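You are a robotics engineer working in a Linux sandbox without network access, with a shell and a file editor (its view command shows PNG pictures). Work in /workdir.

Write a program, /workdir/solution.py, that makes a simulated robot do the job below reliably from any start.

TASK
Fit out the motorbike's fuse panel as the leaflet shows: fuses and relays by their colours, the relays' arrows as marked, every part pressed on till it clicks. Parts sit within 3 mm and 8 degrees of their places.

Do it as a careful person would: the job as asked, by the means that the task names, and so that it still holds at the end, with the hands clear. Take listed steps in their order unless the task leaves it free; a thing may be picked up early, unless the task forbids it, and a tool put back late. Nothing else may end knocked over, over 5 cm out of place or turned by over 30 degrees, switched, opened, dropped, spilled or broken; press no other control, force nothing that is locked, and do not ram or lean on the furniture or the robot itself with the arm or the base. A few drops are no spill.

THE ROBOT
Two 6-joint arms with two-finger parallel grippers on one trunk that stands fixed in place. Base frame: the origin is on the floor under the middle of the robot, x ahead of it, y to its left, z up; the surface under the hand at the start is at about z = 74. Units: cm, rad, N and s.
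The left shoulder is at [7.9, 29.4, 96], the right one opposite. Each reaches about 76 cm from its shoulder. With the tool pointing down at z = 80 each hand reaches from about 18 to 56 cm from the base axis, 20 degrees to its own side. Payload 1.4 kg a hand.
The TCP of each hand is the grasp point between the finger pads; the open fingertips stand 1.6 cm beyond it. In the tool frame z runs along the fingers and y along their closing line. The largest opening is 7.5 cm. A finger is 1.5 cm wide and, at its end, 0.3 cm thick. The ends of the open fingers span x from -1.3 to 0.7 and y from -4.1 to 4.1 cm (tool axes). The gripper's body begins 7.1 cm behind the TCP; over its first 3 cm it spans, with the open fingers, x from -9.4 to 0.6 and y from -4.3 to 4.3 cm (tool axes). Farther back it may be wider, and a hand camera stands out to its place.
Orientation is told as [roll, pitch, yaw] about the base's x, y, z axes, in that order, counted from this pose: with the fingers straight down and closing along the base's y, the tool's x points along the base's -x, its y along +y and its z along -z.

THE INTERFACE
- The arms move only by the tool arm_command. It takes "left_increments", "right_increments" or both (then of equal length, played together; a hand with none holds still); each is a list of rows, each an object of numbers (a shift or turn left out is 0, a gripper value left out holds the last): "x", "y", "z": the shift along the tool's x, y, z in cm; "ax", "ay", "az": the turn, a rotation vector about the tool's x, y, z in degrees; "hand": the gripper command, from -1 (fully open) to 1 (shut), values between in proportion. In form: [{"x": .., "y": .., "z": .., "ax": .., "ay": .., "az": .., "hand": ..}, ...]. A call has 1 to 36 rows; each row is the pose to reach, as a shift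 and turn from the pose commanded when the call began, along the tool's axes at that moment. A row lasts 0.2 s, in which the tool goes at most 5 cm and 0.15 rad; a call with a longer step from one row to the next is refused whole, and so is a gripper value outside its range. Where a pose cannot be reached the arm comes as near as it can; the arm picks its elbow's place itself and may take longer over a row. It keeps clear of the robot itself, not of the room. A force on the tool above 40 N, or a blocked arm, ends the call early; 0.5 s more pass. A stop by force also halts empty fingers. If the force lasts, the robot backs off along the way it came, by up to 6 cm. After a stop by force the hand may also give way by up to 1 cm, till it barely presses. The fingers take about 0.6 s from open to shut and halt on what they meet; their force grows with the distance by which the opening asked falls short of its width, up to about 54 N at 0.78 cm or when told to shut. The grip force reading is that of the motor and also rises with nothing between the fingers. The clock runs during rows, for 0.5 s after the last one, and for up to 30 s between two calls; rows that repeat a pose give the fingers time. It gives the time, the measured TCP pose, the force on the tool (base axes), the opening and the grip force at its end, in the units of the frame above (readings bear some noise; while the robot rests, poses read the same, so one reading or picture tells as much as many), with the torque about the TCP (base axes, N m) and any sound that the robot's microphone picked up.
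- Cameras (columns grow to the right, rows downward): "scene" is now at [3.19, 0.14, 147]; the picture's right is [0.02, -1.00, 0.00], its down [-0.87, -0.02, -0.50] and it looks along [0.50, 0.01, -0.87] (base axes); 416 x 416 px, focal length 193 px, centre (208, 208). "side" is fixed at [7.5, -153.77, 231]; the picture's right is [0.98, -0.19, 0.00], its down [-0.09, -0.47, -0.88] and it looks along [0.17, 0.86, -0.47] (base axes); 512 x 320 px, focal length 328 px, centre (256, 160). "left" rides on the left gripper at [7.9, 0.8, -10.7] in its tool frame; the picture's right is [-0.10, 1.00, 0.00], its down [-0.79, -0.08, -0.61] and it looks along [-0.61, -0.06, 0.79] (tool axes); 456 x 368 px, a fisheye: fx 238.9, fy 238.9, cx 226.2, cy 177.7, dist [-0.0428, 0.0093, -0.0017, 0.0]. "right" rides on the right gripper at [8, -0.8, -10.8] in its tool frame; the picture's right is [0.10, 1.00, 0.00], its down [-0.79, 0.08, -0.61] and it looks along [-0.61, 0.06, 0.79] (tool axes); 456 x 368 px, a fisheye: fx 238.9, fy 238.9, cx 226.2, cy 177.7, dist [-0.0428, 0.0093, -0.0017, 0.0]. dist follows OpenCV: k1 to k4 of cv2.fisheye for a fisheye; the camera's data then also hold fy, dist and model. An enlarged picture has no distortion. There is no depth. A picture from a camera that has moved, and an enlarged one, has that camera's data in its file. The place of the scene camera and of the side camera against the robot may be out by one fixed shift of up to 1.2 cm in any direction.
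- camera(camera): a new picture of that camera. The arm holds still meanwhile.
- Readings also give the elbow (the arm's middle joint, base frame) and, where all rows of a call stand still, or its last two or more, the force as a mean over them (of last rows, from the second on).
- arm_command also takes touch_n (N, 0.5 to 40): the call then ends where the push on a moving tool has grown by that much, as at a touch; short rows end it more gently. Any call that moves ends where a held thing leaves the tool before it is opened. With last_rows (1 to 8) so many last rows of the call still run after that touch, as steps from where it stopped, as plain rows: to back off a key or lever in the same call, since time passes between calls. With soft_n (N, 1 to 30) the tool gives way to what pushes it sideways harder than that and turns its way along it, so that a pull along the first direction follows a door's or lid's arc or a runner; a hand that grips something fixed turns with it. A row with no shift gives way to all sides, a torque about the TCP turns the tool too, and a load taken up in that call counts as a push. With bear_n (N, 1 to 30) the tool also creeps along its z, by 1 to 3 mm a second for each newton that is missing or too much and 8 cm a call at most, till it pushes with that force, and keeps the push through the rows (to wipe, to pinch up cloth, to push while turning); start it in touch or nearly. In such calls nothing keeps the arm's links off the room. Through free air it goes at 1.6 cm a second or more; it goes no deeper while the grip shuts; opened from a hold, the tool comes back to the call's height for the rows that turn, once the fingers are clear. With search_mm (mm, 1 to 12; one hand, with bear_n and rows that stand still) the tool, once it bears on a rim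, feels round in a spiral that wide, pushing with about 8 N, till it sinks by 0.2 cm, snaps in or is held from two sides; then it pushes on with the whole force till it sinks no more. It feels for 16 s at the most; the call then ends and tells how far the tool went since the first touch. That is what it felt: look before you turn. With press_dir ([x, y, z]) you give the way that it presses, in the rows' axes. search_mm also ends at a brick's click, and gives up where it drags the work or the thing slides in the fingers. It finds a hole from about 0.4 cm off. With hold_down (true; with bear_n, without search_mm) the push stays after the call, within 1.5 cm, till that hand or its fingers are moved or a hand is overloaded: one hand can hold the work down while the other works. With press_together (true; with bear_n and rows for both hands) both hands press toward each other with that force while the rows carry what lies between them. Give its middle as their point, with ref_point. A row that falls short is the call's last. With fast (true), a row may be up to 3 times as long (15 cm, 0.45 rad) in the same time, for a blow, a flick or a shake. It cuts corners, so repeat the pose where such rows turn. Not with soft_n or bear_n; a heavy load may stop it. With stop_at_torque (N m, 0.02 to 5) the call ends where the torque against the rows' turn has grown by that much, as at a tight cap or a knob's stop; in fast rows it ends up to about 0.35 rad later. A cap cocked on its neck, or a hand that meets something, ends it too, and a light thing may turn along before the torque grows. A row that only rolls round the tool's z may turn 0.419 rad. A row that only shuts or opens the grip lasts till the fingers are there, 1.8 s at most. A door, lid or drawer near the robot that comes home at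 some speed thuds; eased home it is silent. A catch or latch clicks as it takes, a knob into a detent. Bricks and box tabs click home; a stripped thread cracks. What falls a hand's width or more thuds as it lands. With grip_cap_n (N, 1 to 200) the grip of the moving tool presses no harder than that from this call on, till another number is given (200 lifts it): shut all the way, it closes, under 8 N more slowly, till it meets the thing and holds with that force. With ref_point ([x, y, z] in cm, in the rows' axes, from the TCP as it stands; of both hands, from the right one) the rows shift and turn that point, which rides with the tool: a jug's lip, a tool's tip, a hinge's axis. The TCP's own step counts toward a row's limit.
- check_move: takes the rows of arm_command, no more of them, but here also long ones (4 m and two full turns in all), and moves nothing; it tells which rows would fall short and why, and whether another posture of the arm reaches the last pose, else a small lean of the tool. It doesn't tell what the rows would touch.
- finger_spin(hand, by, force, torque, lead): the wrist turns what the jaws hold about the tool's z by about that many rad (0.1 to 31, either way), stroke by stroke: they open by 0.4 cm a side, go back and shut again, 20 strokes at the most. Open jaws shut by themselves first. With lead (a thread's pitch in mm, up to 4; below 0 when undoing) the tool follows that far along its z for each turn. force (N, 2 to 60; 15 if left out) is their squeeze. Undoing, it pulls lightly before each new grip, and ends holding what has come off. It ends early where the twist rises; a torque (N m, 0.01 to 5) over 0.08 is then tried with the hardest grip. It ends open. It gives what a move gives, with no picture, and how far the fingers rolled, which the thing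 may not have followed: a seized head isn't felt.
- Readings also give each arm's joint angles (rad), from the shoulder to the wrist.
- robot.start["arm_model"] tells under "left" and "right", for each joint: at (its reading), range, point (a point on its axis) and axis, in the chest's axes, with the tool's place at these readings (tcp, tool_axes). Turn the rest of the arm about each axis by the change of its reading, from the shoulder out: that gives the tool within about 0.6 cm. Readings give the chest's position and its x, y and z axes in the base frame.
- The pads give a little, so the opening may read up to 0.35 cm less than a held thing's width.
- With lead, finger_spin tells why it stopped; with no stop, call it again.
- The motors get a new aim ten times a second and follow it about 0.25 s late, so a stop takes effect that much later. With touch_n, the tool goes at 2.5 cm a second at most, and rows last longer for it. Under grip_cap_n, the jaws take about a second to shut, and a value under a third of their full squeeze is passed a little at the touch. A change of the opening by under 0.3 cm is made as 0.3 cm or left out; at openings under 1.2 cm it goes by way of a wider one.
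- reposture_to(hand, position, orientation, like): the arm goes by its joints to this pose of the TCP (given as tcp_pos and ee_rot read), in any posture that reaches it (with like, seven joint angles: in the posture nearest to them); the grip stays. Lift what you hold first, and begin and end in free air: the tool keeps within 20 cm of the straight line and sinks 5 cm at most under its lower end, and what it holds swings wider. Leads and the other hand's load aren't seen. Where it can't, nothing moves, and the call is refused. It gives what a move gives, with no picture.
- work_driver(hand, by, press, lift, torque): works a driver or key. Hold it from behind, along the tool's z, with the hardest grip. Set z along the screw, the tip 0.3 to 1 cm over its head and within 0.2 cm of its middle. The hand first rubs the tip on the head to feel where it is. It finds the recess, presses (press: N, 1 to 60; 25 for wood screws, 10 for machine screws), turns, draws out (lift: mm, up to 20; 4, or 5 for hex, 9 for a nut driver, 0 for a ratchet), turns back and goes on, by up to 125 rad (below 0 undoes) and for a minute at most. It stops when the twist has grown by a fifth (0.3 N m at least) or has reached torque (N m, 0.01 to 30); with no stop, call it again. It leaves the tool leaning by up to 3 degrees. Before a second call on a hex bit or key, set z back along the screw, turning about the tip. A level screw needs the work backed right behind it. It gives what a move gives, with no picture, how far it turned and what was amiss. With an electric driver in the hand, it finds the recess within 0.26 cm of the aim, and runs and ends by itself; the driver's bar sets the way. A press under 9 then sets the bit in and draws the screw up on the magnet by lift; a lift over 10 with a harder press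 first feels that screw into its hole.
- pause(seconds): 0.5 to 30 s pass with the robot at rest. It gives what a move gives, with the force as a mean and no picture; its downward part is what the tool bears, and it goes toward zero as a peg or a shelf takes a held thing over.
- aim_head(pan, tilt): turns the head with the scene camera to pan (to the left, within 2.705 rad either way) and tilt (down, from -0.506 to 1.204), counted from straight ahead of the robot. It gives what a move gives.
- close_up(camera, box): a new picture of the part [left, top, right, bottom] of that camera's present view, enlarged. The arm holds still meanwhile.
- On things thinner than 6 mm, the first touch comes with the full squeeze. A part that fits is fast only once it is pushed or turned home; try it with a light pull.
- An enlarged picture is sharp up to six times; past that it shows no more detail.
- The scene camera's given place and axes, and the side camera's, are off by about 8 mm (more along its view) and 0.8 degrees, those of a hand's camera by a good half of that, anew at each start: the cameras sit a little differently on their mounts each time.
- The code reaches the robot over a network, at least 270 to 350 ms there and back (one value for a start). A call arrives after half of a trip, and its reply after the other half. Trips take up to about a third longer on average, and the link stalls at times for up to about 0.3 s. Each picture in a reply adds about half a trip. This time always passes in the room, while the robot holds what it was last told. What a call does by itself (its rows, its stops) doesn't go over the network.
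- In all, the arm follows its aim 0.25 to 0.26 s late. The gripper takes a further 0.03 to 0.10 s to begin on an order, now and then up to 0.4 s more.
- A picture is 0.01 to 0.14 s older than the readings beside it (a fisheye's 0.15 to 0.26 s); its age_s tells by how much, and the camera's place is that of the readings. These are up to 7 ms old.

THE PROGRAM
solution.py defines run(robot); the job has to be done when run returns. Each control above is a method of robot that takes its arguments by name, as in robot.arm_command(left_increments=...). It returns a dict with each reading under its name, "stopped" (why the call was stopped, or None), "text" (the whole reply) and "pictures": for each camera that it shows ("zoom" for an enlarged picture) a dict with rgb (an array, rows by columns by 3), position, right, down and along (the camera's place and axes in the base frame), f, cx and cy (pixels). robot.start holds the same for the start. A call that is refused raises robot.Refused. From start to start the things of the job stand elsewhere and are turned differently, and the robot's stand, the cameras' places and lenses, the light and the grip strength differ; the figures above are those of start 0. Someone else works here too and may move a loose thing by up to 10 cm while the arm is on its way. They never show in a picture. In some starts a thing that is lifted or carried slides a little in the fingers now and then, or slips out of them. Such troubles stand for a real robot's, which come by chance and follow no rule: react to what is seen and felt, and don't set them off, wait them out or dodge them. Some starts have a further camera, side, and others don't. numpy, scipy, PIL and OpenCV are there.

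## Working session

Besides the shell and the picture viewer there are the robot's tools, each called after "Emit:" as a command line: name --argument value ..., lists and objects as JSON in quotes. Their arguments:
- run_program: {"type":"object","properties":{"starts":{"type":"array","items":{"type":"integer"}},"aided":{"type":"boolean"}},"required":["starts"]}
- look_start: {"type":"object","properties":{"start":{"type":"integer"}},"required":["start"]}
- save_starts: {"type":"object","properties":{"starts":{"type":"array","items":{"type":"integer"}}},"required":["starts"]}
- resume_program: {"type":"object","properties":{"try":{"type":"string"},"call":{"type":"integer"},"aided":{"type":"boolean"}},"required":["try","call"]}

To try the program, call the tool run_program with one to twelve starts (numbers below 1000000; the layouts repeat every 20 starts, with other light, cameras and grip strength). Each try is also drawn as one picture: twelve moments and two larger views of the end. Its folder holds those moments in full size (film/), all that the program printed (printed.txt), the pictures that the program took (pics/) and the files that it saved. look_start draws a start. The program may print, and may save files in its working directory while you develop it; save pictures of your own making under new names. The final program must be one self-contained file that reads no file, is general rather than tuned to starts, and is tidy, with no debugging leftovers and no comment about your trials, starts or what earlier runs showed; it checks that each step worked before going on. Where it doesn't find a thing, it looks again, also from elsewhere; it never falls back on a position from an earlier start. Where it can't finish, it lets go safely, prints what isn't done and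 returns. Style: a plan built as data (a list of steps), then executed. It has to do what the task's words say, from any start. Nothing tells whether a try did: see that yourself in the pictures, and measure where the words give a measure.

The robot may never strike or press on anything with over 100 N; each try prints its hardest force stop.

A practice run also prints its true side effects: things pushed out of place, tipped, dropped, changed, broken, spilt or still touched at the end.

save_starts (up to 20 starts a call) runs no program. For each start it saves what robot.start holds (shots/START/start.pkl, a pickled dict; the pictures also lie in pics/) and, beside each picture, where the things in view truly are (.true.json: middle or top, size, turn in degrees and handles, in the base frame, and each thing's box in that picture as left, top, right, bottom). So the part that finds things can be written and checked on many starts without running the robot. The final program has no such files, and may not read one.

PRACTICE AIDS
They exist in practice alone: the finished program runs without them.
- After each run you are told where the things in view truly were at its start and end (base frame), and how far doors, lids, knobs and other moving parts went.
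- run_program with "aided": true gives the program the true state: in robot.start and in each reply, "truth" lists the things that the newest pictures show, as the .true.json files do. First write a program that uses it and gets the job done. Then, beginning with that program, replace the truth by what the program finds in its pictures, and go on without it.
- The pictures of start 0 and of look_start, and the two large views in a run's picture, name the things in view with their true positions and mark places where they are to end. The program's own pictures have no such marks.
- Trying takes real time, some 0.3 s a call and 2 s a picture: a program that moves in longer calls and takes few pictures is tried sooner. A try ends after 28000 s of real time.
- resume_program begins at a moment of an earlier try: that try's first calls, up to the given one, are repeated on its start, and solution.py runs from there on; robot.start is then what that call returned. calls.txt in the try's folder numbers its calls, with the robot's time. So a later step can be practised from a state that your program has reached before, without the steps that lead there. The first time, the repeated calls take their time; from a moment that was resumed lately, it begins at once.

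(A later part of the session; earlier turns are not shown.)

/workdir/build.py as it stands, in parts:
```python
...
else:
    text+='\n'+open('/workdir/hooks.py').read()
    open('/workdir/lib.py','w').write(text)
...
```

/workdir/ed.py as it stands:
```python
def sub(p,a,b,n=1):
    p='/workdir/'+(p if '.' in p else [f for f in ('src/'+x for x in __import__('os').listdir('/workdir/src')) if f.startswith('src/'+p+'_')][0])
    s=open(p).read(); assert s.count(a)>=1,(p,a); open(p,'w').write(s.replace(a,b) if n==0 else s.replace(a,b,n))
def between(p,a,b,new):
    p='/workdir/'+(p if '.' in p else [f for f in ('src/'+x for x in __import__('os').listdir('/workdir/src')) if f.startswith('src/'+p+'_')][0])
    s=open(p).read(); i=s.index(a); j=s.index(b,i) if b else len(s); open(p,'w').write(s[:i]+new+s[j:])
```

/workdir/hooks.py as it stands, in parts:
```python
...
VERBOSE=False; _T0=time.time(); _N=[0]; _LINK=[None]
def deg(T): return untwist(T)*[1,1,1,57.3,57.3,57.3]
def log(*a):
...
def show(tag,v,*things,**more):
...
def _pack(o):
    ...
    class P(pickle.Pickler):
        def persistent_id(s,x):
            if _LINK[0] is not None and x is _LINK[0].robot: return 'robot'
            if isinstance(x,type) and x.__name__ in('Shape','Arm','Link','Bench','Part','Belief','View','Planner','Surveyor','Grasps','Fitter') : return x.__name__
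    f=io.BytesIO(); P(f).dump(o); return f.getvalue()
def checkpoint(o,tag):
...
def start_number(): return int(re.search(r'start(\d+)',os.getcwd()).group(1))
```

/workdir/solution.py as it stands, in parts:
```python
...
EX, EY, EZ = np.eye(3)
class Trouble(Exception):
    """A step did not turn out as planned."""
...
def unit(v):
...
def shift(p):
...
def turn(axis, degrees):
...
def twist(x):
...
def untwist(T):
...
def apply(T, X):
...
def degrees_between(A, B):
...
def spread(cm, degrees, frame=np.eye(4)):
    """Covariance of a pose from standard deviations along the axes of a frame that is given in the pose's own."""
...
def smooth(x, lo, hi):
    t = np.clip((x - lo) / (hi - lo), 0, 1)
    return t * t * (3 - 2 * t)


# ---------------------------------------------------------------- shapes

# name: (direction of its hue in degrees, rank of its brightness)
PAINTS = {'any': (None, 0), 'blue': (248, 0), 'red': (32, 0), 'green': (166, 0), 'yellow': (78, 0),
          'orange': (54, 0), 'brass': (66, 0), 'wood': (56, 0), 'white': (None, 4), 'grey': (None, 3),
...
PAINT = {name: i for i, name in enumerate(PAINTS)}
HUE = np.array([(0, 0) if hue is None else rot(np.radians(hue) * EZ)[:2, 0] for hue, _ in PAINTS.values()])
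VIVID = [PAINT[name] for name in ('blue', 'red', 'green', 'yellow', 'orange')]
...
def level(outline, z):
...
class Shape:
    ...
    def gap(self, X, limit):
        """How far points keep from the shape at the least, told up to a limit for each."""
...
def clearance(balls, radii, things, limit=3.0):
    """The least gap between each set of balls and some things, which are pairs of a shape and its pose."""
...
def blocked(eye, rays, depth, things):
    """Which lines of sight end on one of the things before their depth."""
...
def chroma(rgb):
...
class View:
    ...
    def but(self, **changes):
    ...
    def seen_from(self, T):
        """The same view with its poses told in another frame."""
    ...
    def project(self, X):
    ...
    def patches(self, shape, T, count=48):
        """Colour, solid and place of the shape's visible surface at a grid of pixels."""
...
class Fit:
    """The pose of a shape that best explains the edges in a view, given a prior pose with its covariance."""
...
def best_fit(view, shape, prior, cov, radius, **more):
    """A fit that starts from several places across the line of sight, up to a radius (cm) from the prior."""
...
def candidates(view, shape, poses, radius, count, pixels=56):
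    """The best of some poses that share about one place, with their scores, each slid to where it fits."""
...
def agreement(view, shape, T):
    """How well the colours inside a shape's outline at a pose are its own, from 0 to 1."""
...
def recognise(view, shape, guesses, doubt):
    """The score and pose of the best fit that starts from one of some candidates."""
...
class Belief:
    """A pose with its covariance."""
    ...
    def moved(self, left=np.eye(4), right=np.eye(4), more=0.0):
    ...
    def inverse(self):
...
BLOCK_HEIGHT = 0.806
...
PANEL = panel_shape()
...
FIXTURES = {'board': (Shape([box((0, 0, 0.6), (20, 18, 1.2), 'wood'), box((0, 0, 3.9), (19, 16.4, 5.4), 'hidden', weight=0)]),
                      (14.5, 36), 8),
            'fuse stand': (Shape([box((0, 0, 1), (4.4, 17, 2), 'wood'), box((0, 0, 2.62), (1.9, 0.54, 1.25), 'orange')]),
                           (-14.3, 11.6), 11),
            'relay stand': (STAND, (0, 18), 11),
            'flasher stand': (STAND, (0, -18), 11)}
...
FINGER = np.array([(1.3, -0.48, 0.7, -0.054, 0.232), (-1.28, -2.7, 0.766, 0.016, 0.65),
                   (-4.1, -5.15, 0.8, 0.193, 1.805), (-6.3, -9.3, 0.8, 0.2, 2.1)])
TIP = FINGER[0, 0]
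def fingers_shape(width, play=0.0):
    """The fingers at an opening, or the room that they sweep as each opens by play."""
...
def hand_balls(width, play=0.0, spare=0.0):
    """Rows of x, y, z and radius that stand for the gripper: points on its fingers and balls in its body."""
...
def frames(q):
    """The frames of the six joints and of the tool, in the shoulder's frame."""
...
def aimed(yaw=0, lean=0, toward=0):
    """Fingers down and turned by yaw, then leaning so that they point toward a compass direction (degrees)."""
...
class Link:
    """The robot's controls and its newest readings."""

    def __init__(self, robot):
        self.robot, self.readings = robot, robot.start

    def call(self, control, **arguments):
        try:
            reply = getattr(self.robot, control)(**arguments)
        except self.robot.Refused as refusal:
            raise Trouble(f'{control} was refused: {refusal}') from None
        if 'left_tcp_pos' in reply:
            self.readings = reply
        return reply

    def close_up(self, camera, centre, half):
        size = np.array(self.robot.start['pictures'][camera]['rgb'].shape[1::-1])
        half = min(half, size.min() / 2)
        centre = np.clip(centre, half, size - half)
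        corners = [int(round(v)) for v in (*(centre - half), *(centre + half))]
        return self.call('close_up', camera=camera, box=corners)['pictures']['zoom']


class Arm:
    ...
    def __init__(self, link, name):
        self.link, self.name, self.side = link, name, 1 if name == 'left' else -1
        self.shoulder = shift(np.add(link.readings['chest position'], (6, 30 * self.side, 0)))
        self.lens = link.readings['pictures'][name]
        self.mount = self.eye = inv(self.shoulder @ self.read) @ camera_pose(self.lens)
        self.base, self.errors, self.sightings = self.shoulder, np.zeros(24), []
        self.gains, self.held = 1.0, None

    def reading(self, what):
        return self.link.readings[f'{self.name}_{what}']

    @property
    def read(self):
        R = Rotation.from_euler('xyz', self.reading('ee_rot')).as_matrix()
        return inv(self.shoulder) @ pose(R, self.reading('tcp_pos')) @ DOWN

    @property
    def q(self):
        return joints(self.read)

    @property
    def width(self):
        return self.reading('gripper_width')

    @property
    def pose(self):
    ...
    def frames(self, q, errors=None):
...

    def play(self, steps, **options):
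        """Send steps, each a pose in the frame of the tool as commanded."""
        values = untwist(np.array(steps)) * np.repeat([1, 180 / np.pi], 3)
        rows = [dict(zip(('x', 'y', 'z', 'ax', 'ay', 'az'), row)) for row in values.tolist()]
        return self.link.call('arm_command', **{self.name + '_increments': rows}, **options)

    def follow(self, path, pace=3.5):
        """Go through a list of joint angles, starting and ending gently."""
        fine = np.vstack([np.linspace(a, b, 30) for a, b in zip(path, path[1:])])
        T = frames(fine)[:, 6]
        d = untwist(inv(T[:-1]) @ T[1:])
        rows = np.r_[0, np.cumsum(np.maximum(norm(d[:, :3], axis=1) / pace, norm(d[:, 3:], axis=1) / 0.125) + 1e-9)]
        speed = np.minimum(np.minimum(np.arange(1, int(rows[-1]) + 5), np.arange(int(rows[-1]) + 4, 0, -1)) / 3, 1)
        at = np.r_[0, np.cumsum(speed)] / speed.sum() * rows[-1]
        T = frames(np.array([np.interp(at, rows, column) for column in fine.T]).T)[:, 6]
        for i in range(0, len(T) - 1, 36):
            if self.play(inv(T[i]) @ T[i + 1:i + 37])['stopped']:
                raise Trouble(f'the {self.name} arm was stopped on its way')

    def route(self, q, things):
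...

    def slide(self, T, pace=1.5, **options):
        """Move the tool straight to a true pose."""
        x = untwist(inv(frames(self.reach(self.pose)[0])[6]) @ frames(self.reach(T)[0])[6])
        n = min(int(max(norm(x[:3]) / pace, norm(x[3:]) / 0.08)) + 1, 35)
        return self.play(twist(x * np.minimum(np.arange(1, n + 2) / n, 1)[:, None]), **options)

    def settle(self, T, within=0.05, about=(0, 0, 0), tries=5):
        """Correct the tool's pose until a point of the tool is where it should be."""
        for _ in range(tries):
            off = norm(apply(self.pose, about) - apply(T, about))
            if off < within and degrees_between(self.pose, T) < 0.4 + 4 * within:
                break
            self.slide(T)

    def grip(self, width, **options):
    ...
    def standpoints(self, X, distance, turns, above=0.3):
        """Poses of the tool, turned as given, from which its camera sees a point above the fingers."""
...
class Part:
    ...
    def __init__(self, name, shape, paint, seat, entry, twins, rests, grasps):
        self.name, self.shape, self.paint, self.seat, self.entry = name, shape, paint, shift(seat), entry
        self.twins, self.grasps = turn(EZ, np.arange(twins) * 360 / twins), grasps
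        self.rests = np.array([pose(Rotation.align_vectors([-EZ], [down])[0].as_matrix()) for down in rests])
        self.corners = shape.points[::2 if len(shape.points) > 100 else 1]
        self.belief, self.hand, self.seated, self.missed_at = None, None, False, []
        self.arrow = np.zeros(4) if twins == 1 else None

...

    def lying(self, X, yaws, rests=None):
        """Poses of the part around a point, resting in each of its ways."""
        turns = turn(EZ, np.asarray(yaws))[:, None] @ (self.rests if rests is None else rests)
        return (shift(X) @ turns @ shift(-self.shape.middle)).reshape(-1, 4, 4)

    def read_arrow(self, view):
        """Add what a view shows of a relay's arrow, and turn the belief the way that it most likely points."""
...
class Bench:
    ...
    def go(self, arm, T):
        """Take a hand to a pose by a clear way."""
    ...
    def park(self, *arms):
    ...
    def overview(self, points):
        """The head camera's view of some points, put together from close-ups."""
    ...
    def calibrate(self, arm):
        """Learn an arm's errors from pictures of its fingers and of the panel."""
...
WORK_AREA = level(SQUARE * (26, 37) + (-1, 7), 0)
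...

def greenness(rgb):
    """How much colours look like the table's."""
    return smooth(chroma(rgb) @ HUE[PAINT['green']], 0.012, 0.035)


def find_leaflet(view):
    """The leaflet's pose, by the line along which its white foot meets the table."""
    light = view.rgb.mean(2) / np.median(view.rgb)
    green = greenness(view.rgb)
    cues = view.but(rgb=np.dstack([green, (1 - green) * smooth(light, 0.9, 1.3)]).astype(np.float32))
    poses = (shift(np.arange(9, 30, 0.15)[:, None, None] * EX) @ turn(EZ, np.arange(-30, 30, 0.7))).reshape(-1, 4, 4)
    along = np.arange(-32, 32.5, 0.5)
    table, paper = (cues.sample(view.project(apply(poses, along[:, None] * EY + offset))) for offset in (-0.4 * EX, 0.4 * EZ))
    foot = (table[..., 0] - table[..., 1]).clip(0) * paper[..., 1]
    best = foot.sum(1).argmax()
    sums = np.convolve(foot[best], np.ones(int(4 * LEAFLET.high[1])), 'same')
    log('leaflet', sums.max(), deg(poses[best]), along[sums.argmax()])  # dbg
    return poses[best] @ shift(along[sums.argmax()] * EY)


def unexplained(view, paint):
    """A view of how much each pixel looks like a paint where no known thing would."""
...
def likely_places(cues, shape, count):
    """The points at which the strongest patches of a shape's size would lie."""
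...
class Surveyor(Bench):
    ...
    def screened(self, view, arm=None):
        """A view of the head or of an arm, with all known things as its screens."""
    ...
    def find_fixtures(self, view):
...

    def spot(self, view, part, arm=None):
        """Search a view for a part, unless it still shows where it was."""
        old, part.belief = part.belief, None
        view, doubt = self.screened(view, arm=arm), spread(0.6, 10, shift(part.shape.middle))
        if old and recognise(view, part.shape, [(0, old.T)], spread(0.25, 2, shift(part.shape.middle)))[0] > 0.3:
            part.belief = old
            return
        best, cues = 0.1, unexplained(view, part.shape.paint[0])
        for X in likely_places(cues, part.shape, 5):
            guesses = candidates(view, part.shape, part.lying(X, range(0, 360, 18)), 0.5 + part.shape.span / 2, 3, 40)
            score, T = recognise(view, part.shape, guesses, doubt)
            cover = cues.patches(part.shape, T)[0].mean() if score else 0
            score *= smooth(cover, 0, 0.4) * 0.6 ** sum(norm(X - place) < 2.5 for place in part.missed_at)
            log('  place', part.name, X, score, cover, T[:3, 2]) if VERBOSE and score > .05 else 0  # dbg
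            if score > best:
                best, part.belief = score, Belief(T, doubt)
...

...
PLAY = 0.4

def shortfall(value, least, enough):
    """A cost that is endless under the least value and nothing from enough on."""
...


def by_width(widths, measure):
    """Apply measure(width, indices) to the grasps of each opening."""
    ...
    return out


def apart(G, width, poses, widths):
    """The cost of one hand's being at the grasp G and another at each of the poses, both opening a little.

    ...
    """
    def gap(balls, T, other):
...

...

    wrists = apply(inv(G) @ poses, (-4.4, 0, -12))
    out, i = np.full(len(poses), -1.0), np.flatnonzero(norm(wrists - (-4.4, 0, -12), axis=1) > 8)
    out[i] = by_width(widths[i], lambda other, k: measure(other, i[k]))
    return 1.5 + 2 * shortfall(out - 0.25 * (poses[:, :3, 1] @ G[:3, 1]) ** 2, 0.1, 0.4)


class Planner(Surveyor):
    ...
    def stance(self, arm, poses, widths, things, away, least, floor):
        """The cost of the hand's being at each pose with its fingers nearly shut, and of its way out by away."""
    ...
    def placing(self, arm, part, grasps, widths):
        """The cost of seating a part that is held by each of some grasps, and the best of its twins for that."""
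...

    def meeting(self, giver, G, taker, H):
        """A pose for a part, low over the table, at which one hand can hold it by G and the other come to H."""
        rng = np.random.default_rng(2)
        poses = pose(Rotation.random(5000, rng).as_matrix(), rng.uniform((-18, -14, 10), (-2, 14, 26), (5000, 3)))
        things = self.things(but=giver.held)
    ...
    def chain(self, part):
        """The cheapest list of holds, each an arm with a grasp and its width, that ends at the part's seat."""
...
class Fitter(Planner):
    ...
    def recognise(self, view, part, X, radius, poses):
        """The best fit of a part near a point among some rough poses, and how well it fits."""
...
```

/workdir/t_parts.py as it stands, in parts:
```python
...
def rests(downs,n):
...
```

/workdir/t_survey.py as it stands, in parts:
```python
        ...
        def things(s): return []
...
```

```bash
cd /workdir && python3 - <<'E'
from ed import *
between('h','def greenness','def find_leaflet','''def greenness(view):
    """How much each pixel has the table's colour."""
    green = chroma(view.rgb) @ HUE[PAINT['green']]
    u = view.project(level(np.mgrid[-22:14, -24:30].reshape(2, -1).T, 0)).round().astype(int)
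    x, y = u[((u >= 0) & (u < view.size)).all(1)].T
    return smooth(green / max(np.percentile(green[y, x], 75) if len(x) else 0, 0.02), 0.3, 0.75)


''')
sub('h',"greenness(view.rgb)","greenness(view)",0)
between('h','    def spot(',None,'''    def spot(self, view, part, least, arm=None):
        """Search a view for a part."""
        view, doubt = self.screened(view, arm), spread(0.6, 10, shift(part.shape.middle))
        cues = unexplained(view, part.shape.paint[0])
        for X in likely_places(cues, part.shape, 5):
            guesses = candidates(view, part.shape, part.lying(X, range(0, 360, 18)), 0.5 + part.shape.span / 2, 3, 40)
            score, T = recognise(view, part.shape, guesses, doubt)
            cover = cues.patches(part.shape, T)[0].mean() if score else 0
            score *= smooth(cover, 0, 0.4) * 0.6 ** sum(norm(X - place) < 2.5 for place in part.missed_at)
            log('  place', part.name, X, score, cover, T[:3, 2]) if VERBOSE and score > .05 else 0  # dbg
            if score > least:
                least, part.belief = score, Belief(T, doubt)
        log('spot', part.name, least, part.middle if part.belief else None)  # dbg

    def survey(self, wanted=None):
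        """Bring what is known of the loose things up to date with the head camera."""
        self.park(*self.arms)
        view = self.overview(WORK_AREA)
        self.find_fixtures(view)
        loose = [part for part in self.parts.values() if not part.seated and not part.hand]
        for part in [part for part in loose if part.belief]:
            old, part.belief = part.belief, None
            if recognise(self.screened(view), part.shape, [(0, old.T)], spread(0.25, 2, shift(part.shape.middle)))[0] > 0.3:
                part.belief = old
        loose.sort(key=lambda part: (part.shape.paint[0] not in VIVID, part.name == 'flasher can', -part.shape.span))
        for least, part in itertools.product((0.5, 0.12), loose):
            if not part.belief:
                self.spot(view, part, 0.12 if part is wanted else least)
        show('survey', view, *self.things()[3:], gains=self.gains)  # dbg

    def stand(self, X, arms, toward=EZ, distances=(17, 22, 28), but=None):
        """Bring one of the arms to where its camera sees a point, from about the given direction."""
        turns = aimed(*(self.rng.uniform(lo, hi, 900) for lo, hi in ((-150, 150), (0, 70), (-180, 180))))
        options = []
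        for arm, distance in itertools.product(arms, distances):
            poses = arm.standpoints(X, distance, turns)
            q, margin = arm.reach(poses)
            eyes = (poses @ arm.eye)[:, :3, 3]
            cost = (4 * norm(unit(eyes - X) - unit(toward), axis=1) ** 2 + shortfall(margin, 0.08, 0.4) + distance / 6
                    + 0.25 * np.abs(q - arm.q).max(1) + 1 + poses[:, 2, 2] + norm(X[:2] - arm.base[:2, 3]) / 15)
            i = np.argsort(cost)[:min(120, np.isfinite(cost).sum())]
            cost[i] += shortfall(arm.room(q[i], self.things()), 2.0, 3.0)
            cost[i] += 4 * blocked(X, unit(eyes[i] - X), distance, self.things(but=but))
            options += [(cost[k], arm, poses[k]) for k in i if np.isfinite(cost[k])]
        if not options:
            raise Trouble('no hand can get a view')
        _, arm, T = min(options, key=lambda option: option[0])
        self.park(self.other(arm))
        self.go(arm, T)
        self.link.call('pause', seconds=0.5)
        return arm

    def locate(self, part):
        """Find a part with the head camera, or else with the hands' cameras from above and behind what may hide it."""
        self.survey(part)
        for x, y in ((8, 14), (-12, 18), (-16, -8), (8, -12), (-4, 0), (-10, 36)):
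            if part.belief:
                return
            X = np.array([x, y, 0.0]) + self.rng.uniform(-2, 2, 3) * (1, 1, 0)
            arm = self.stand(X, self.arms, EZ + 0.15 * EX, (32, 38))
            view = arm.view(X, 15)
            self.spot(view, part, 0.15, arm)
            show('search', view, *self.things()[3:])  # dbg
        if not part.belief:
            raise Trouble(f'the {part.name} is nowhere to be seen')

    def examine(self, part):
        """Look closely at a part and at what is near it, from two sides, to learn how they lie."""
        X = part.middle
        arm = self.stand(X, self.arms, but=part)
        view = arm.view(X, part.shape.span + 2, self.things(arm, part)[2:])
        score = self.identify(view, part, 1.8, 0.55)
        show('examine', view, (part.shape, part.pose))  # dbg
        if score < 0.25:
            part.missed_at.append(X)
            part.belief = None
            raise Trouble(f'the {part.name} is not where it was seen')
        if part.arrow is not None:
            part.arrow = np.zeros(4)
            part.read_arrow(view)
        self.examine_neighbours(arm, part)
        top = part.pose[:3, 2]
        side = top if not part.arrow_known and abs(top[2]) < 0.8 else (X - view.camera[:3, 3]) * (1, 1, 0)
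        self.look(self.stand(part.middle, [arm], unit(side) + 1.2 * EZ, but=part), part, 0.7, 0.05)

    def identify(self, view, part, radius, enough):
        """Work out anew how a part lies: at rest in one of its ways or, if none fits well enough, leaning."""
        X, centre = part.middle, shift(part.shape.middle)
        guesses = candidates(view, part.shape, part.lying(X, range(0, 360, 12)), radius, 8)
        score, T = recognise(view, part.shape, guesses, spread(0.8, 10, centre))
        log('identify', part.name, score, T[:3, 2])  # dbg
        if score < enough:
            leaning = part.lying(X, [0], pose(Rotation.random(1200, self.rng).as_matrix()))
            other = recognise(view, part.shape, candidates(view, part.shape, leaning, radius, 12), spread(0.8, 12, centre))
            log('  leaning', other[0], other[1][:3, 2])  # dbg
            score, T = other if other[0] > score + 0.03 else (score, T)
        if score > 0.25:
            part.belief = Belief(T, spread(0.6, 5, centre)).after(view, part.shape, 0.2, 0.1)[0]
        return score

    def examine_neighbours(self, arm, part):
        X, reach = part.middle[None], [part.shape.span + 5]
        stands = [name for name in FIXTURES if name in self.fixtures
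                  and self.fixtures[name][0].gap(apply(inv(self.fixtures[name][1]), X), reach) < reach]
        parts = [p for p in self.parts.values() if p.belief and not p.seated and p is not part
                 and p.shape.gap(apply(inv(p.pose), X), reach) < reach]
        if stands or parts:
            view = arm.view(part.middle, reach[0] + 4)
            for other in parts:
                self.identify(view.but(screens=view.screens + self.things(arm, other)[2:]), other, 1.2, 0.35)
            for name in stands:
                shape, T = self.fixtures.pop(name)
                fit = best_fit(self.screened(view, arm), shape, T, spread((0.4, 0.4, 0.03), (0.1, 0.1, 1.5)), 0.6)
                log('stand', name, fit.score, deg(inv(T) @ fit.T))  # dbg
                self.fixtures[name] = shape, fit.T if fit.score > 0.35 else T
            show('neighbours', view, *self.things()[3:])  # dbg

    def look(self, arm, part, radius, doubt=0.12):
        """Check with a hand's camera that a part lies where it is believed to, and refine that belief."""
        view = arm.view(part.middle, part.shape.span + radius + 0.4, self.things(arm, part)[2:])
        prior = part.belief.moved(more=spread(doubt, 0.6, shift(part.shape.middle)))
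        belief, fit = prior.after(view, part.shape, radius, 0.04)
        log('look', part.name, fit.score, int(fit.length), agreement(view, part.shape, fit.T), apply(belief.T, part.shape.middle), deg(inv(part.belief.T) @ belief.T)); show('look', view, (part.shape, fit.T))  # dbg
        if fit.score * agreement(view, part.shape, fit.T) < 0.2:
            raise Trouble(f'the {part.name} is not where it was seen')
        part.belief = belief
        if part.arrow is not None:
            part.read_arrow(view)


''')
# shortfall moves to geometry
between('i','def shortfall','def by_width','')
sub('a','''    return t * t * (3 - 2 * t)
''','''    return t * t * (3 - 2 * t)


def shortfall(value, least, enough):
    """A cost that is endless under the least value and nothing from enough on."""
    return np.where(value < least, np.inf, np.clip((enough - value) / (enough - least), 0, 1) ** 2)
''')
sub('i',"        rng = np.random.default_rng(2)\n","        rng = np.random.default_rng(2)\n")
sub('i','''    def meeting(''','''    def resting(self, part):
        """A pose of the tool at which a held part lies on a free stretch of the table, or is just above it."""
        arm, count = part.hand, 6000
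        places = self.rng.uniform((-20, -20, 0), (12, 30, 0), (count, 3))
        ways = self.rng.integers(len(part.rests), size=count)
        poses = shift(places) @ turn(EZ, self.rng.uniform(0, 360, count)) @ part.rests[ways] @ shift(-part.shape.middle)
        corners, poses = apply(poses, part.corners), poses @ inv(part.belief.T)
        balls = hand_balls(arm.width + 2 * PLAY, 0, 0.5)
        lowest, hand = corners[..., 2].min(1), (apply(poses, balls[:, :3])[..., 2] - balls[:, 3]).min(1) - 0.1
        lift = shift(-np.minimum(lowest, hand)[:, None] * EZ)
        poses, corners, drop = lift @ poses, apply(lift, corners), np.maximum(lowest - hand, 0)
        cost = (shortfall(1.5 - drop, 0, 1.5) + drop + (np.abs(part.rests[ways, 2, 2]) > 0.5) + poses[:, 2, 2]
                + 2 * shortfall(clearance(corners, np.zeros(corners.shape[1]), self.things()[1:], 4), 1, 4)
                + norm(places - (-10, 0, 0), axis=1) / 15 + shortfall(arm.reach(poses)[1], 0.05, 0.3))
        i = np.argsort(cost)[:300]
        cost[i] += self.stance(arm, poses[i], np.full(len(i), arm.width), self.things(), shift(4 * EZ) @ poses[i], 0.5, -0.1)
        if not np.isfinite(cost[i].min()):
            raise Trouble(f'there is no room to lay the {part.name} down')
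        return poses[i[cost[i].argmin()]]

    def meeting(''')
# arm
sub('e',"self.robot, self.readings = robot, robot.start","self.robot, self.readings, self.heard = robot, robot.start, ''")
sub('e','''"""The robot's controls and its newest readings."""''','''"""The robot's controls, its newest readings and the sounds that it has heard."""''')
sub('e',"""            self.readings = reply
""","""            self.readings = reply
        self.heard += ''.join(line for line in reply['text'].splitlines() if line.startswith('heard'))
""")
sub('e',"self.gains, self.held = 1.0, None","self.gains, self.held, self.command = 1.0, None, self.read")
sub('e','''    @property
    def pose(self):
        return self.frames''','''    @property
    def push(self):
        return self.reading('contact_force')[2]

    @property
    def pose(self):
        return self.frames''')
sub('e',"""        return self.link.call('arm_command', **{self.name + '_increments': rows}, **options)
""","""        self.command = self.command @ steps[-1]
        stopped = self.link.call('arm_command', **{self.name + '_increments': rows}, **options)['stopped']
        if stopped:
            raise Trouble(f'the {self.name} arm was stopped: {stopped}')
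""")
sub('e',"""            if self.play(inv(T[i]) @ T[i + 1:i + 37])['stopped']:
                raise Trouble(f'the {self.name} arm was stopped on its way')
""","""            self.play(inv(T[i]) @ T[i + 1:i + 37])
""")
between('e','    def slide(','    def settle','''    def step(self, T, pace=1.5):
        """Move the command straight by a step in the tool's frame."""
        x = untwist(T)
        n = min(int(max(norm(x[:3]) / pace, norm(x[3:]) / 0.08)) + 1, 35)
        self.play(twist(x * np.minimum(np.arange(1, n + 2) / n, 1)[:, None]))

    def slide(self, T, pace=1.5):
        """Move the tool straight to a true pose."""
        self.step(inv(frames(self.reach(self.pose)[0])[6]) @ frames(self.reach(T)[0])[6], pace)

''')
sub('e',"    def play(self, steps, **options):","    def play(self, steps):")
sub('e',"rows}, **options)['stopped']","rows})['stopped']")
E
cat > src/j_skills.py <<'E'
# ---------------------------------------------------------------- picking, passing on and pressing home

GIVE = 0.02  # cm by which an arm bends under each newton without its readings showing it
HARDEST = 33


class Fitter(Planner):
    """Does the work, and checks each step by eye or by feel."""

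    def inspect(self, part, radius=0.4):
        """Measure with a hand's own camera how it holds a part, which may have slid."""
        arm = part.hand
        if not part.gripped:
            raise Trouble(f'the {part.name} has slipped out')
        view = arm.view(part.middle, part.shape.span + 1.0).seen_from(arm.pose)
        pads = inv(part.belief.T) @ shift(0.5 * EZ)
        belief, fit = part.belief.moved(more=spread((0.1, 0.01, 0.1), (0.3, 2, 0.3), pads)).after(view, part.shape, radius)
        if fit.score < 0.45:
            slid = part.belief.moved(more=spread((0.5, 0.02, 0.5), (0.5, 20, 0.5), pads))
            turned = part.belief.T @ pads @ turn(EY, np.arange(-60, 61, 5)) @ inv(pads)
            trials = [slid.after(view, part.shape, 0.4, start=T) for _, T in candidates(view, part.shape, turned, 1.0, 6, 80)]
            best = max(trials, key=lambda trial: trial[1].score)
            log('  slid?', fit.score, best[1].score)  # dbg
            belief, fit = best if best[1].score > fit.score + 0.06 else (belief, fit)
        log('inspect', part.name, fit.score, int(fit.length), agreement(view, part.shape, fit.T), deg(part.belief.T @ inv(belief.T)), arm.width); show('inspect', view, (part.shape, fit.T))  # dbg
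        if fit.score < 0.2:
            raise Trouble(f'the {part.name} is not made out in the {arm.name} hand')
        part.belief = belief
        if part.arrow is not None:
            part.read_arrow(view)

    def close_on(self, arm, part, width):
        """Shut the fingers on a part and check that they have met it."""
        arm.grip(0)
        log('shut', arm.name, arm.width, width, np.array(arm.reading('contact_force')))  # dbg
        if not -min(0.4, 0.6 * width) < arm.width - width < 0.25:
            raise Trouble(f'the {arm.name} hand missed the {part.name}')

    def take(self, arm, part, T):
        """Note that an arm now holds a part that was at the pose T, square between its fingers."""
        held = inv(arm.pose) @ T
        across = held[1, :3] if part.name == 'flasher can' else np.eye(3)[np.abs(held[1, :3]).argmax()]
        across = unit(across * (1, 1, 0)) * np.sign(across @ held[1, :3])
        square = pose(Rotation.align_vectors([EY], [held[:3, :3] @ across])[0].as_matrix())
        middle = apply(held, part.shape.middle)
        held = shift(middle * (1, 0, 1)) @ square @ shift(-middle) @ held
        part.belief = Belief(held, spread((0.12, 0.03, 0.12), (1.0, 3, 1.0), inv(held) @ shift(0.5 * EZ)))
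        if part.hand:
            part.hand.held = None
        part.hand, part.width, arm.held = arm, arm.width, part

    def release(self, part):
        arm = part.hand
        part.belief = Belief(part.pose, spread(0.3, 3))
        part.hand = arm.held = None
        arm.grip(max(arm.width + 2 * PLAY, 1.3))
        arm.slide(shift(5 * EZ) @ arm.pose, 0.8)

    def pick(self, part, arm, G, width):
        """Pick a part up from where it lies."""
        self.park(self.other(arm))
        start = part.pose
        room = arm.room(arm.reach(start @ G)[0], self.things(but=part)[1:], hand_balls(width))
        arm.grip(max(width + 2 * np.clip(room / 2, 0.15, 0.7), 1.3))
        over = TIP - apply(inv(G), part.corners)[:, 2].min()
        self.go(arm, start @ G @ shift(-(over + 2.5) * EZ))
        for back, radius, within in ((over + 2.5, 0.7, 0.3), (over + 0.6, 0.3, 0.08)):
            arm.settle(self.aim(part, start, G) @ shift(-back * EZ), within)
            self.look(arm, part, radius)
        T = self.aim(part, start, G)
        arm.settle(T @ shift(-(over + 0.3) * EZ))
        if apply(T, TIP * EZ)[2] < 0.25:
            T = shift(-0.1 * EZ) @ T
        arm.slide(T, 0.7)
        log('down', deg(inv(T) @ arm.pose), np.array(arm.reading('contact_force')))  # dbg
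        arm.settle(T, 0.06, tries=2)
        log('settled', deg(inv(T) @ arm.pose), np.array(arm.reading('contact_force')))  # dbg
        self.close_on(arm, part, width)
        self.take(arm, part, part.pose)
        arm.slide(shift(4 * EZ) @ arm.pose, 0.8)
        self.inspect(part)

    @staticmethod
    def aim(part, planned, G):
        """The tool's pose for a grasp that was planned when the part was believed at another pose."""
        turns = turn(EZ, np.arange(4) * 90) if part.arrow is not None else np.eye(4)[None]
        poses = part.pose @ turns
        return poses[np.argmin(degrees_between(planned, poses))] @ G

    def pass_on(self, part, taker, H, width):
        """Hand a part to the other hand, which takes it by the grasp H."""
        giver, planned = part.hand, part.belief.T
        place = self.meeting(giver, inv(planned), taker, H)
        if place is None:
            raise Trouble(f'the hands find no place to pass the {part.name}')
        self.park(taker)
        self.go(giver, place @ inv(planned))
        self.inspect(part)
        if not np.isfinite(apart(inv(part.belief.T), giver.width, [inv(part.pose) @ self.aim(part, place, H)], [width], 0.08)):
            raise Trouble(f'the {part.name} has slid in the {giver.name} hand')
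        taker.grip(max(width + 2 * PLAY, 1.3))
        over = TIP - apply(inv(H), part.corners)[:, 2].min()
        self.go(taker, self.aim(part, place, H) @ shift(-(over + 3.5) * EZ))
        other = Belief(giver.pose, spread(0.4, 1.2))
        for back, radius in ((over + 1.8, 0.8), (over + 0.5, 0.3), (None, 0.2)):
            other, seen = self.sight_hands(part, taker, other, radius)
            T = seen @ inv(part.pose) @ self.aim(part, place, H)
            if back:
                taker.settle(T @ shift(-back * EZ), 0.1 * back)
        taker.settle(T @ shift(-(over + 0.3) * EZ))
        taker.slide(T, 0.5)
        log('in', deg(inv(T) @ taker.pose), np.array(taker.reading('contact_force')))  # dbg
        taker.settle(T, 0.06, tries=2)
        log('settled', deg(inv(T) @ taker.pose), np.array(taker.reading('contact_force')))  # dbg
        before = giver.pose
        self.close_on(taker, part, width)
        self.take(taker, part, seen @ inv(before @ part.belief.T) @ part.pose)
        giver.grip(max(giver.width + 2 * PLAY, 1.3))
        giver.slide(giver.pose @ shift(-6 * EZ), 0.8)
        self.inspect(part)
        self.park(giver)

    def sight_hands(self, part, taker, other, radius):
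        """Refine where the giving hand is for the taking one by both their cameras; also gives the part's pose."""
        giver, fingers = part.hand, fingers_shape(taker.width)
        tips = other.moved(more=spread(0.03, 0.1)).inverse().moved(right=taker.pose)
        view = giver.view(apply(giver.pose @ tips.T, (-0.7, 0, -0.5)), 3.5 + radius, [(part.shape, part.pose)])
        view = view.seen_from(giver.pose)
        after, fit = tips.after(view, fingers, radius)
        log('tips', fit.score, int(fit.length), deg(inv(tips.T) @ after.T)); show('tips', view, (fingers, fit.T))  # dbg
        other = (after if fit.score > 0.45 and fit.length > 200 else tips).moved(right=inv(taker.pose)).inverse()
        prior = other.moved(right=part.belief.T, more=part.belief.cov)
        view = taker.view(apply(prior.T, part.shape.middle), part.shape.span + radius + 0.6,
                          [(fingers_shape(giver.width), other.T)])
        belief, fit = prior.after(view, part.shape, radius)
        log('offer', fit.score, int(fit.length), agreement(view, part.shape, fit.T), deg(inv(prior.T) @ belief.T)); show('offer', view, (part.shape, fit.T))  # dbg
        if fit.score * agreement(view, part.shape, fit.T) < 0.15:
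            raise Trouble(f'the {taker.name} hand does not see the {part.name} that it is to take')
        return Belief(belief.T @ inv(part.belief.T), other.cov), belief.T

    def lay_down(self, part):
        """Put a held part on a free stretch of the table."""
        arm, T = part.hand, self.resting(part)
        self.park(self.other(arm))
        self.go(arm, shift(4 * EZ) @ T)
        arm.slide(T, 0.7)
        self.release(part)

    def socket(self, arm, part):
        """A view of a part's socket, and the panel's pose as it seems to the arm in its present posture."""
        X = part.seat[:3, 3]
        view = arm.view(X, 8, [(p.shape, p.pose) for p in self.parts.values() if p.seated or p is part])
        fit = best_fit(view, PANEL, np.eye(4), spread(0.3, 1, shift(X)), 0.5, spacing=9)
        log('socket', fit.score, apply(fit.T, X) - X, deg(fit.T)[3:]); show('socket', view, (PANEL, fit.T))  # dbg
        if fit.score < 0.35:
            raise Trouble('the socket is not made out')
        return view, fit.T

    def press(self, arm, home, rim):
        """Push the tool down toward a pose till there is a click, and ease off. Tells how far above it that ended.

        The push also ends at the hardest force, or at a lesser one while the tool is still higher than the rim.
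        """
        lag, self.link.heard = inv(arm.read) @ arm.command, ''
        for _ in range(30):
            height = arm.pose[2, 3] - home[2, 3]
            left = height + GIVE * max(arm.push, 0)
            log('  press', deg(inv(home) @ arm.pose), left, np.array(arm.reading('contact_force')), arm.width)  # dbg
            if self.clicked or arm.push > (12 if left > rim else HARDEST) or left < -0.6:
                break
            aside = untwist(inv(arm.pose) @ shift(height * EZ) @ home)
            arm.slide(shift(-(0.22 if arm.push < 8 or arm.push > 28 else 0.35) * EZ) @ arm.pose @ twist(0.6 * aside))
        for _ in range(2):
            up = shift(GIVE * max(arm.push, 0) * arm.shoulder[2, :3])
            arm.step(inv(arm.command) @ up @ arm.read @ lag, 0.5)
        log('  eased', deg(inv(home) @ arm.pose), np.array(arm.reading('contact_force')), self.link.heard)  # dbg
        return left

    @property
    def clicked(self):
        return 'snap' in self.link.heard or 'click' in self.link.heard

    def insert(self, part):
        """Bring a held part over its socket and press it in."""
        arm = part.hand
        twin = self.placing(arm, part, inv(part.belief.T)[None], np.array([arm.width]))[1][0]
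        seat = part.seat @ twin
        self.park(self.other(arm))
        self.go(arm, shift((part.entry + 3.5) * EZ) @ seat @ inv(part.belief.T))
        arm.slide(shift((part.entry + 0.9) * EZ) @ seat @ inv(part.belief.T))
        before = part.belief.T
        self.inspect(part)
        if degrees_between(before, part.belief.T) > 10 or not part.arrow_known:
            raise Trouble(f'the {part.name} is not held as it should be')
        home = self.socket(arm, part)[1] @ seat @ inv(part.belief.T)
        arm.settle(shift((part.entry + 0.25) * EZ) @ home, 0.03, part.belief.T[:3, 3], 6)
        checkpoint(self, 'hover ' + part.name)  # dbg
        left = self.press(arm, home, part.rim)
        if not self.clicked and left > part.rim:
            arm.slide(shift(1.0 * EZ) @ arm.pose)
            raise Trouble(f'the {part.name} did not find its socket')
        self.release(part)
        self.check(arm, part, seat)

    def check(self, arm, part, seat):
        """See how a part sits in its socket; it counts as seated if it has clicked and is neither high nor askew."""
        arm.grip(6)
        view, panel = self.socket(arm, part)
        view = view.but(screens=[s for s in view.screens if s[0] is not part.shape] + [(PANEL, panel)]).seen_from(panel)
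        doubt = spread((0.08, 0.08, 0.6), 3)
        fit = max((Fit(view, part.shape, seat, doubt, 7, shift(z * EZ) @ seat, 4) for z in np.arange(0, part.entry + 0.3, 0.2)),
                  key=lambda fit: fit.score)
        off = untwist(inv(seat) @ fit.T)
        log('check', part.name, fit.score, int(fit.length), deg(inv(seat) @ fit.T), self.clicked); show('check', view, (part.shape, fit.T))  # dbg
        part.belief = Belief(fit.T, spread(0.1, 1))
        part.seated = self.clicked and (fit.score < 0.35 or norm(off[:3]) < 0.3 and norm(off[3:]) < 0.12)
        part.entered = not part.seated and fit.score > 0.3 and norm(off[:2]) < 0.3 and off[2] < part.entry

    def press_home(self, part):
        """Press on a part that stands in its socket, with shut fingertips."""
        seat = min(part.seat @ part.twins, key=lambda T: degrees_between(T, part.pose))
        turns = aimed(*(self.rng.uniform(lo, hi, 400) for lo, hi in ((-180, 180), (0, 30), (-180, 180))))
        poses = seat @ shift(part.shape.high[2] * EZ) @ turns @ shift(-np.array([FINGER[0, 1:3].mean(), 0, TIP]))
        costs = np.array([self.stance(arm, poses, np.zeros(len(poses)), self.things(but=part), shift(4 * EZ) @ poses, 0.2, 0)
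                          + 15 * (1 + poses[:, 2, 2]) + np.abs(poses[:, 0, 1]) for arm in self.arms])
        a, k = np.unravel_index(costs.argmin(), costs.shape)
        arm, part.entered = self.arms[a], False
        self.park(self.other(arm))
        arm.grip(0)
        self.go(arm, shift((part.entry + 3) * EZ) @ poses[k])
        home = self.socket(arm, part)[1] @ poses[k]
        arm.settle(shift((part.pose[2, 3] - seat[2, 3] + 0.4) * EZ) @ home, 0.05, TIP * EZ)
        self.press(arm, home, np.inf)
        arm.slide(shift(5 * EZ) @ arm.pose)
        self.check(arm, part, seat)
        part.entered = False

    def advance(self, part):
        """Take a part one step nearer to its seat."""
        if part.entered:
            return self.press_home(part)
        if not part.hand:
            self.locate(part)
            self.examine(part)
        holds = self.chain(part)
        if not holds and part.hand:
            self.lay_down(part)
        elif not holds:
            raise Trouble(f'the {part.name} cannot be grasped as it lies')
        elif not part.hand:
            self.pick(part, *holds[0])
        elif len(holds) > 1:
            self.pass_on(part, *holds[1])
        else:
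            self.insert(part)

    def recover(self):
        """After a trouble, note what has been dropped and get the hands out of tight places."""
        for arm in sorted(self.arms, key=lambda arm: arm.held is not None):
            if arm.held and not arm.held.gripped:
                arm.held.hand = arm.held.belief = arm.held = None
            if not arm.held:
                arm.grip(max(arm.width + 2 * PLAY, 1.3))
            if arm.room(arm.q, self.things(arm)) < 2:
                arm.slide(shift(3 * EZ) @ arm.pose if arm.held else arm.pose @ shift(-5 * EZ), 0.8)

    def fit(self, name):
        """Get a part into its seat, trying again after troubles."""
        part, trouble, troubles = self.parts[name], None, 0
        for _ in range(30):
            try:
                if trouble:
                    self.recover()
                trouble = None
                self.advance(part)
            except Trouble as error:
                log('TROUBLE', error)  # dbg
                trouble, troubles = error, troubles + 1
            if part.seated:
                log('SEATED', name); checkpoint(self, name)  # dbg
                return
            if troubles > TRIES:
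                break
        raise trouble or Trouble(f'the {name} does not click')

    def ready(self, side):
        self.calibrate(self.arms[side == 'right'])

    def let_go(self):
        """Lay down what is still held and take the hands away."""
        self.recover()
        for arm in self.arms:
            if arm.held:
                self.lay_down(arm.held)
        self.park(*self.arms)


E
cat > src/k_run.py <<'E'
# ---------------------------------------------------------------- the job

TRIES = 7
TRIES = 3  # dbg

# The steps in the leaflet's order: what is done, and the skill that does it with its arguments.
PLAN = [('find the panel', Fitter.find_panel, ()),
        ('find the loose things', Fitter.survey, ()),
        ('calibrate the left arm', Fitter.ready, ('left',)),
        ('calibrate the right arm', Fitter.ready, ('right',))]
PLAN += [(f'fit the {name}', Fitter.fit, (name,))
         for name in ('blue relay', 'white relay', 'flasher can', 'ignition unit',
                      'yellow fuse', 'green fuse', 'red fuse', 'blue fuse', 'lid')]


def run(robot):
    fitter, steps = Fitter(robot), list(PLAN)
    return dev_run(fitter, steps)  # dbg
    try:
        while steps:
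            _, skill, arguments = steps[0]
            skill(fitter, *arguments)
            steps.pop(0)
    except Trouble as trouble:
        print(f'Stopped because {trouble}. Not done: {", ".join(step[0] for step in steps)}.')
    try:
        fitter.let_go()
    except Trouble as trouble:
        print(f'The hands are not clear because {trouble}.')
E
python3 - <<'E'
import sys; sys.path.insert(0,'/workdir')
from ed import *
sub('f',"        self.belief, self.hand, self.seated, self.missed_at = None, None, False, []","        self.belief, self.hand, self.width, self.missed_at = None, None, 0.0, []\n        self.entered = self.seated = False\n        self.rim = min(entry, 1.4 if entry < 2 else BLOCK_HEIGHT) - 0.15")
sub('f','''    def lying(''','''    @property
    def gripped(self):
        return self.hand.width > 0.5 * self.width

    def lying(''')
sub('i',"def apart(G, width, poses, widths):","def apart(G, width, poses, widths, lenient=0.0):")
sub('i',"    wrists = apply(","    poses, widths = np.array(poses), np.array(widths)\n    wrists = apply(")
sub('i',"shortfall(out - 0.25","shortfall(out + lenient - 0.25")
sub('j',"        self.press(arm, home, np.inf)","        self.press(arm, home, part.entry + 1)")
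open('/workdir/hooks.py','a').write('''
def dev_run(b,steps):
    import traceback
    if 'STEPS' in globals(): b,steps=STEPS(b,steps)
    for what,skill,args in steps:
        log('=====',what)
        try: skill(b,*args)
        except Trouble as t:
            log('FAILED',what,t); print('FAILED',what,t)
            if skill is not Fitter.fit: return
            try: b.let_go()
            except Trouble as t: log('FAILED let go',t); return
        except Exception: log('CRASH',traceback.format_exc()); print('CRASH',what); return
        if what=='calibrate the right arm': checkpoint(b,'cal')
    b.let_go(); log('END')
''')
E
cat > x_order.py <<'E'
def STEPS(b,steps):
    s=start_number(); parts=steps[4:]
    pick={0:[4,2,8],1:[3,5,1],2:[2,6,3],3:[8,7,0]}[s%4]
    return b,steps[:4]+[parts[k] for k in pick]
E
python3 build.py x_order.py; python3 -m pyflakes solution.py 2>/dev/null | head; python3 t_survey.py -q runs/009_start{0,12}/d002_survey.pkl | cut -c1-150
```

```text
1866 lines
0 14s 5 white re:0.4 blue rel:0.5 yellow f:0.3 green fu:0.2 red fuse:0.4 blue fus:0.2 flasher :0.5 ignition:0.2 lid:0.2
table [0.  1.8]
12 18s 5 white re:0.7 blue rel:0.5 yellow f:0.4 green fu:0.2 red fuse:0.4 blue fus:0.3 flasher :0.4 ignition:0.2 lid:0.4
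table [-1.47  1.94]
```

```bash
cd /workdir && python3 - <<'E'
from ed import *
sub('hooks.py',"            if isinstance(x,type)","            if x is PANEL: return 'PANEL'\n            if isinstance(x,type)")
E
python3 build.py x_order.py; cat > lg.sh <<'E'
#!/bin/bash
# lg.sh run start [pattern]
f=$(ls -d /workdir/runs/$1_start$2)/log.txt
grep -E "${3:-.}" $f | sed -E 's/^\[ *[0-9]+ +([0-9]+) t *[0-9]+\]/\1/; s/  +/ /g; s/\[ /[/g; s/ \]/]/g; s/([ [-])0\./\1./g' | cut -c1-${W:-190}
E
chmod +x lg.sh
```

```text
1867 lines
```

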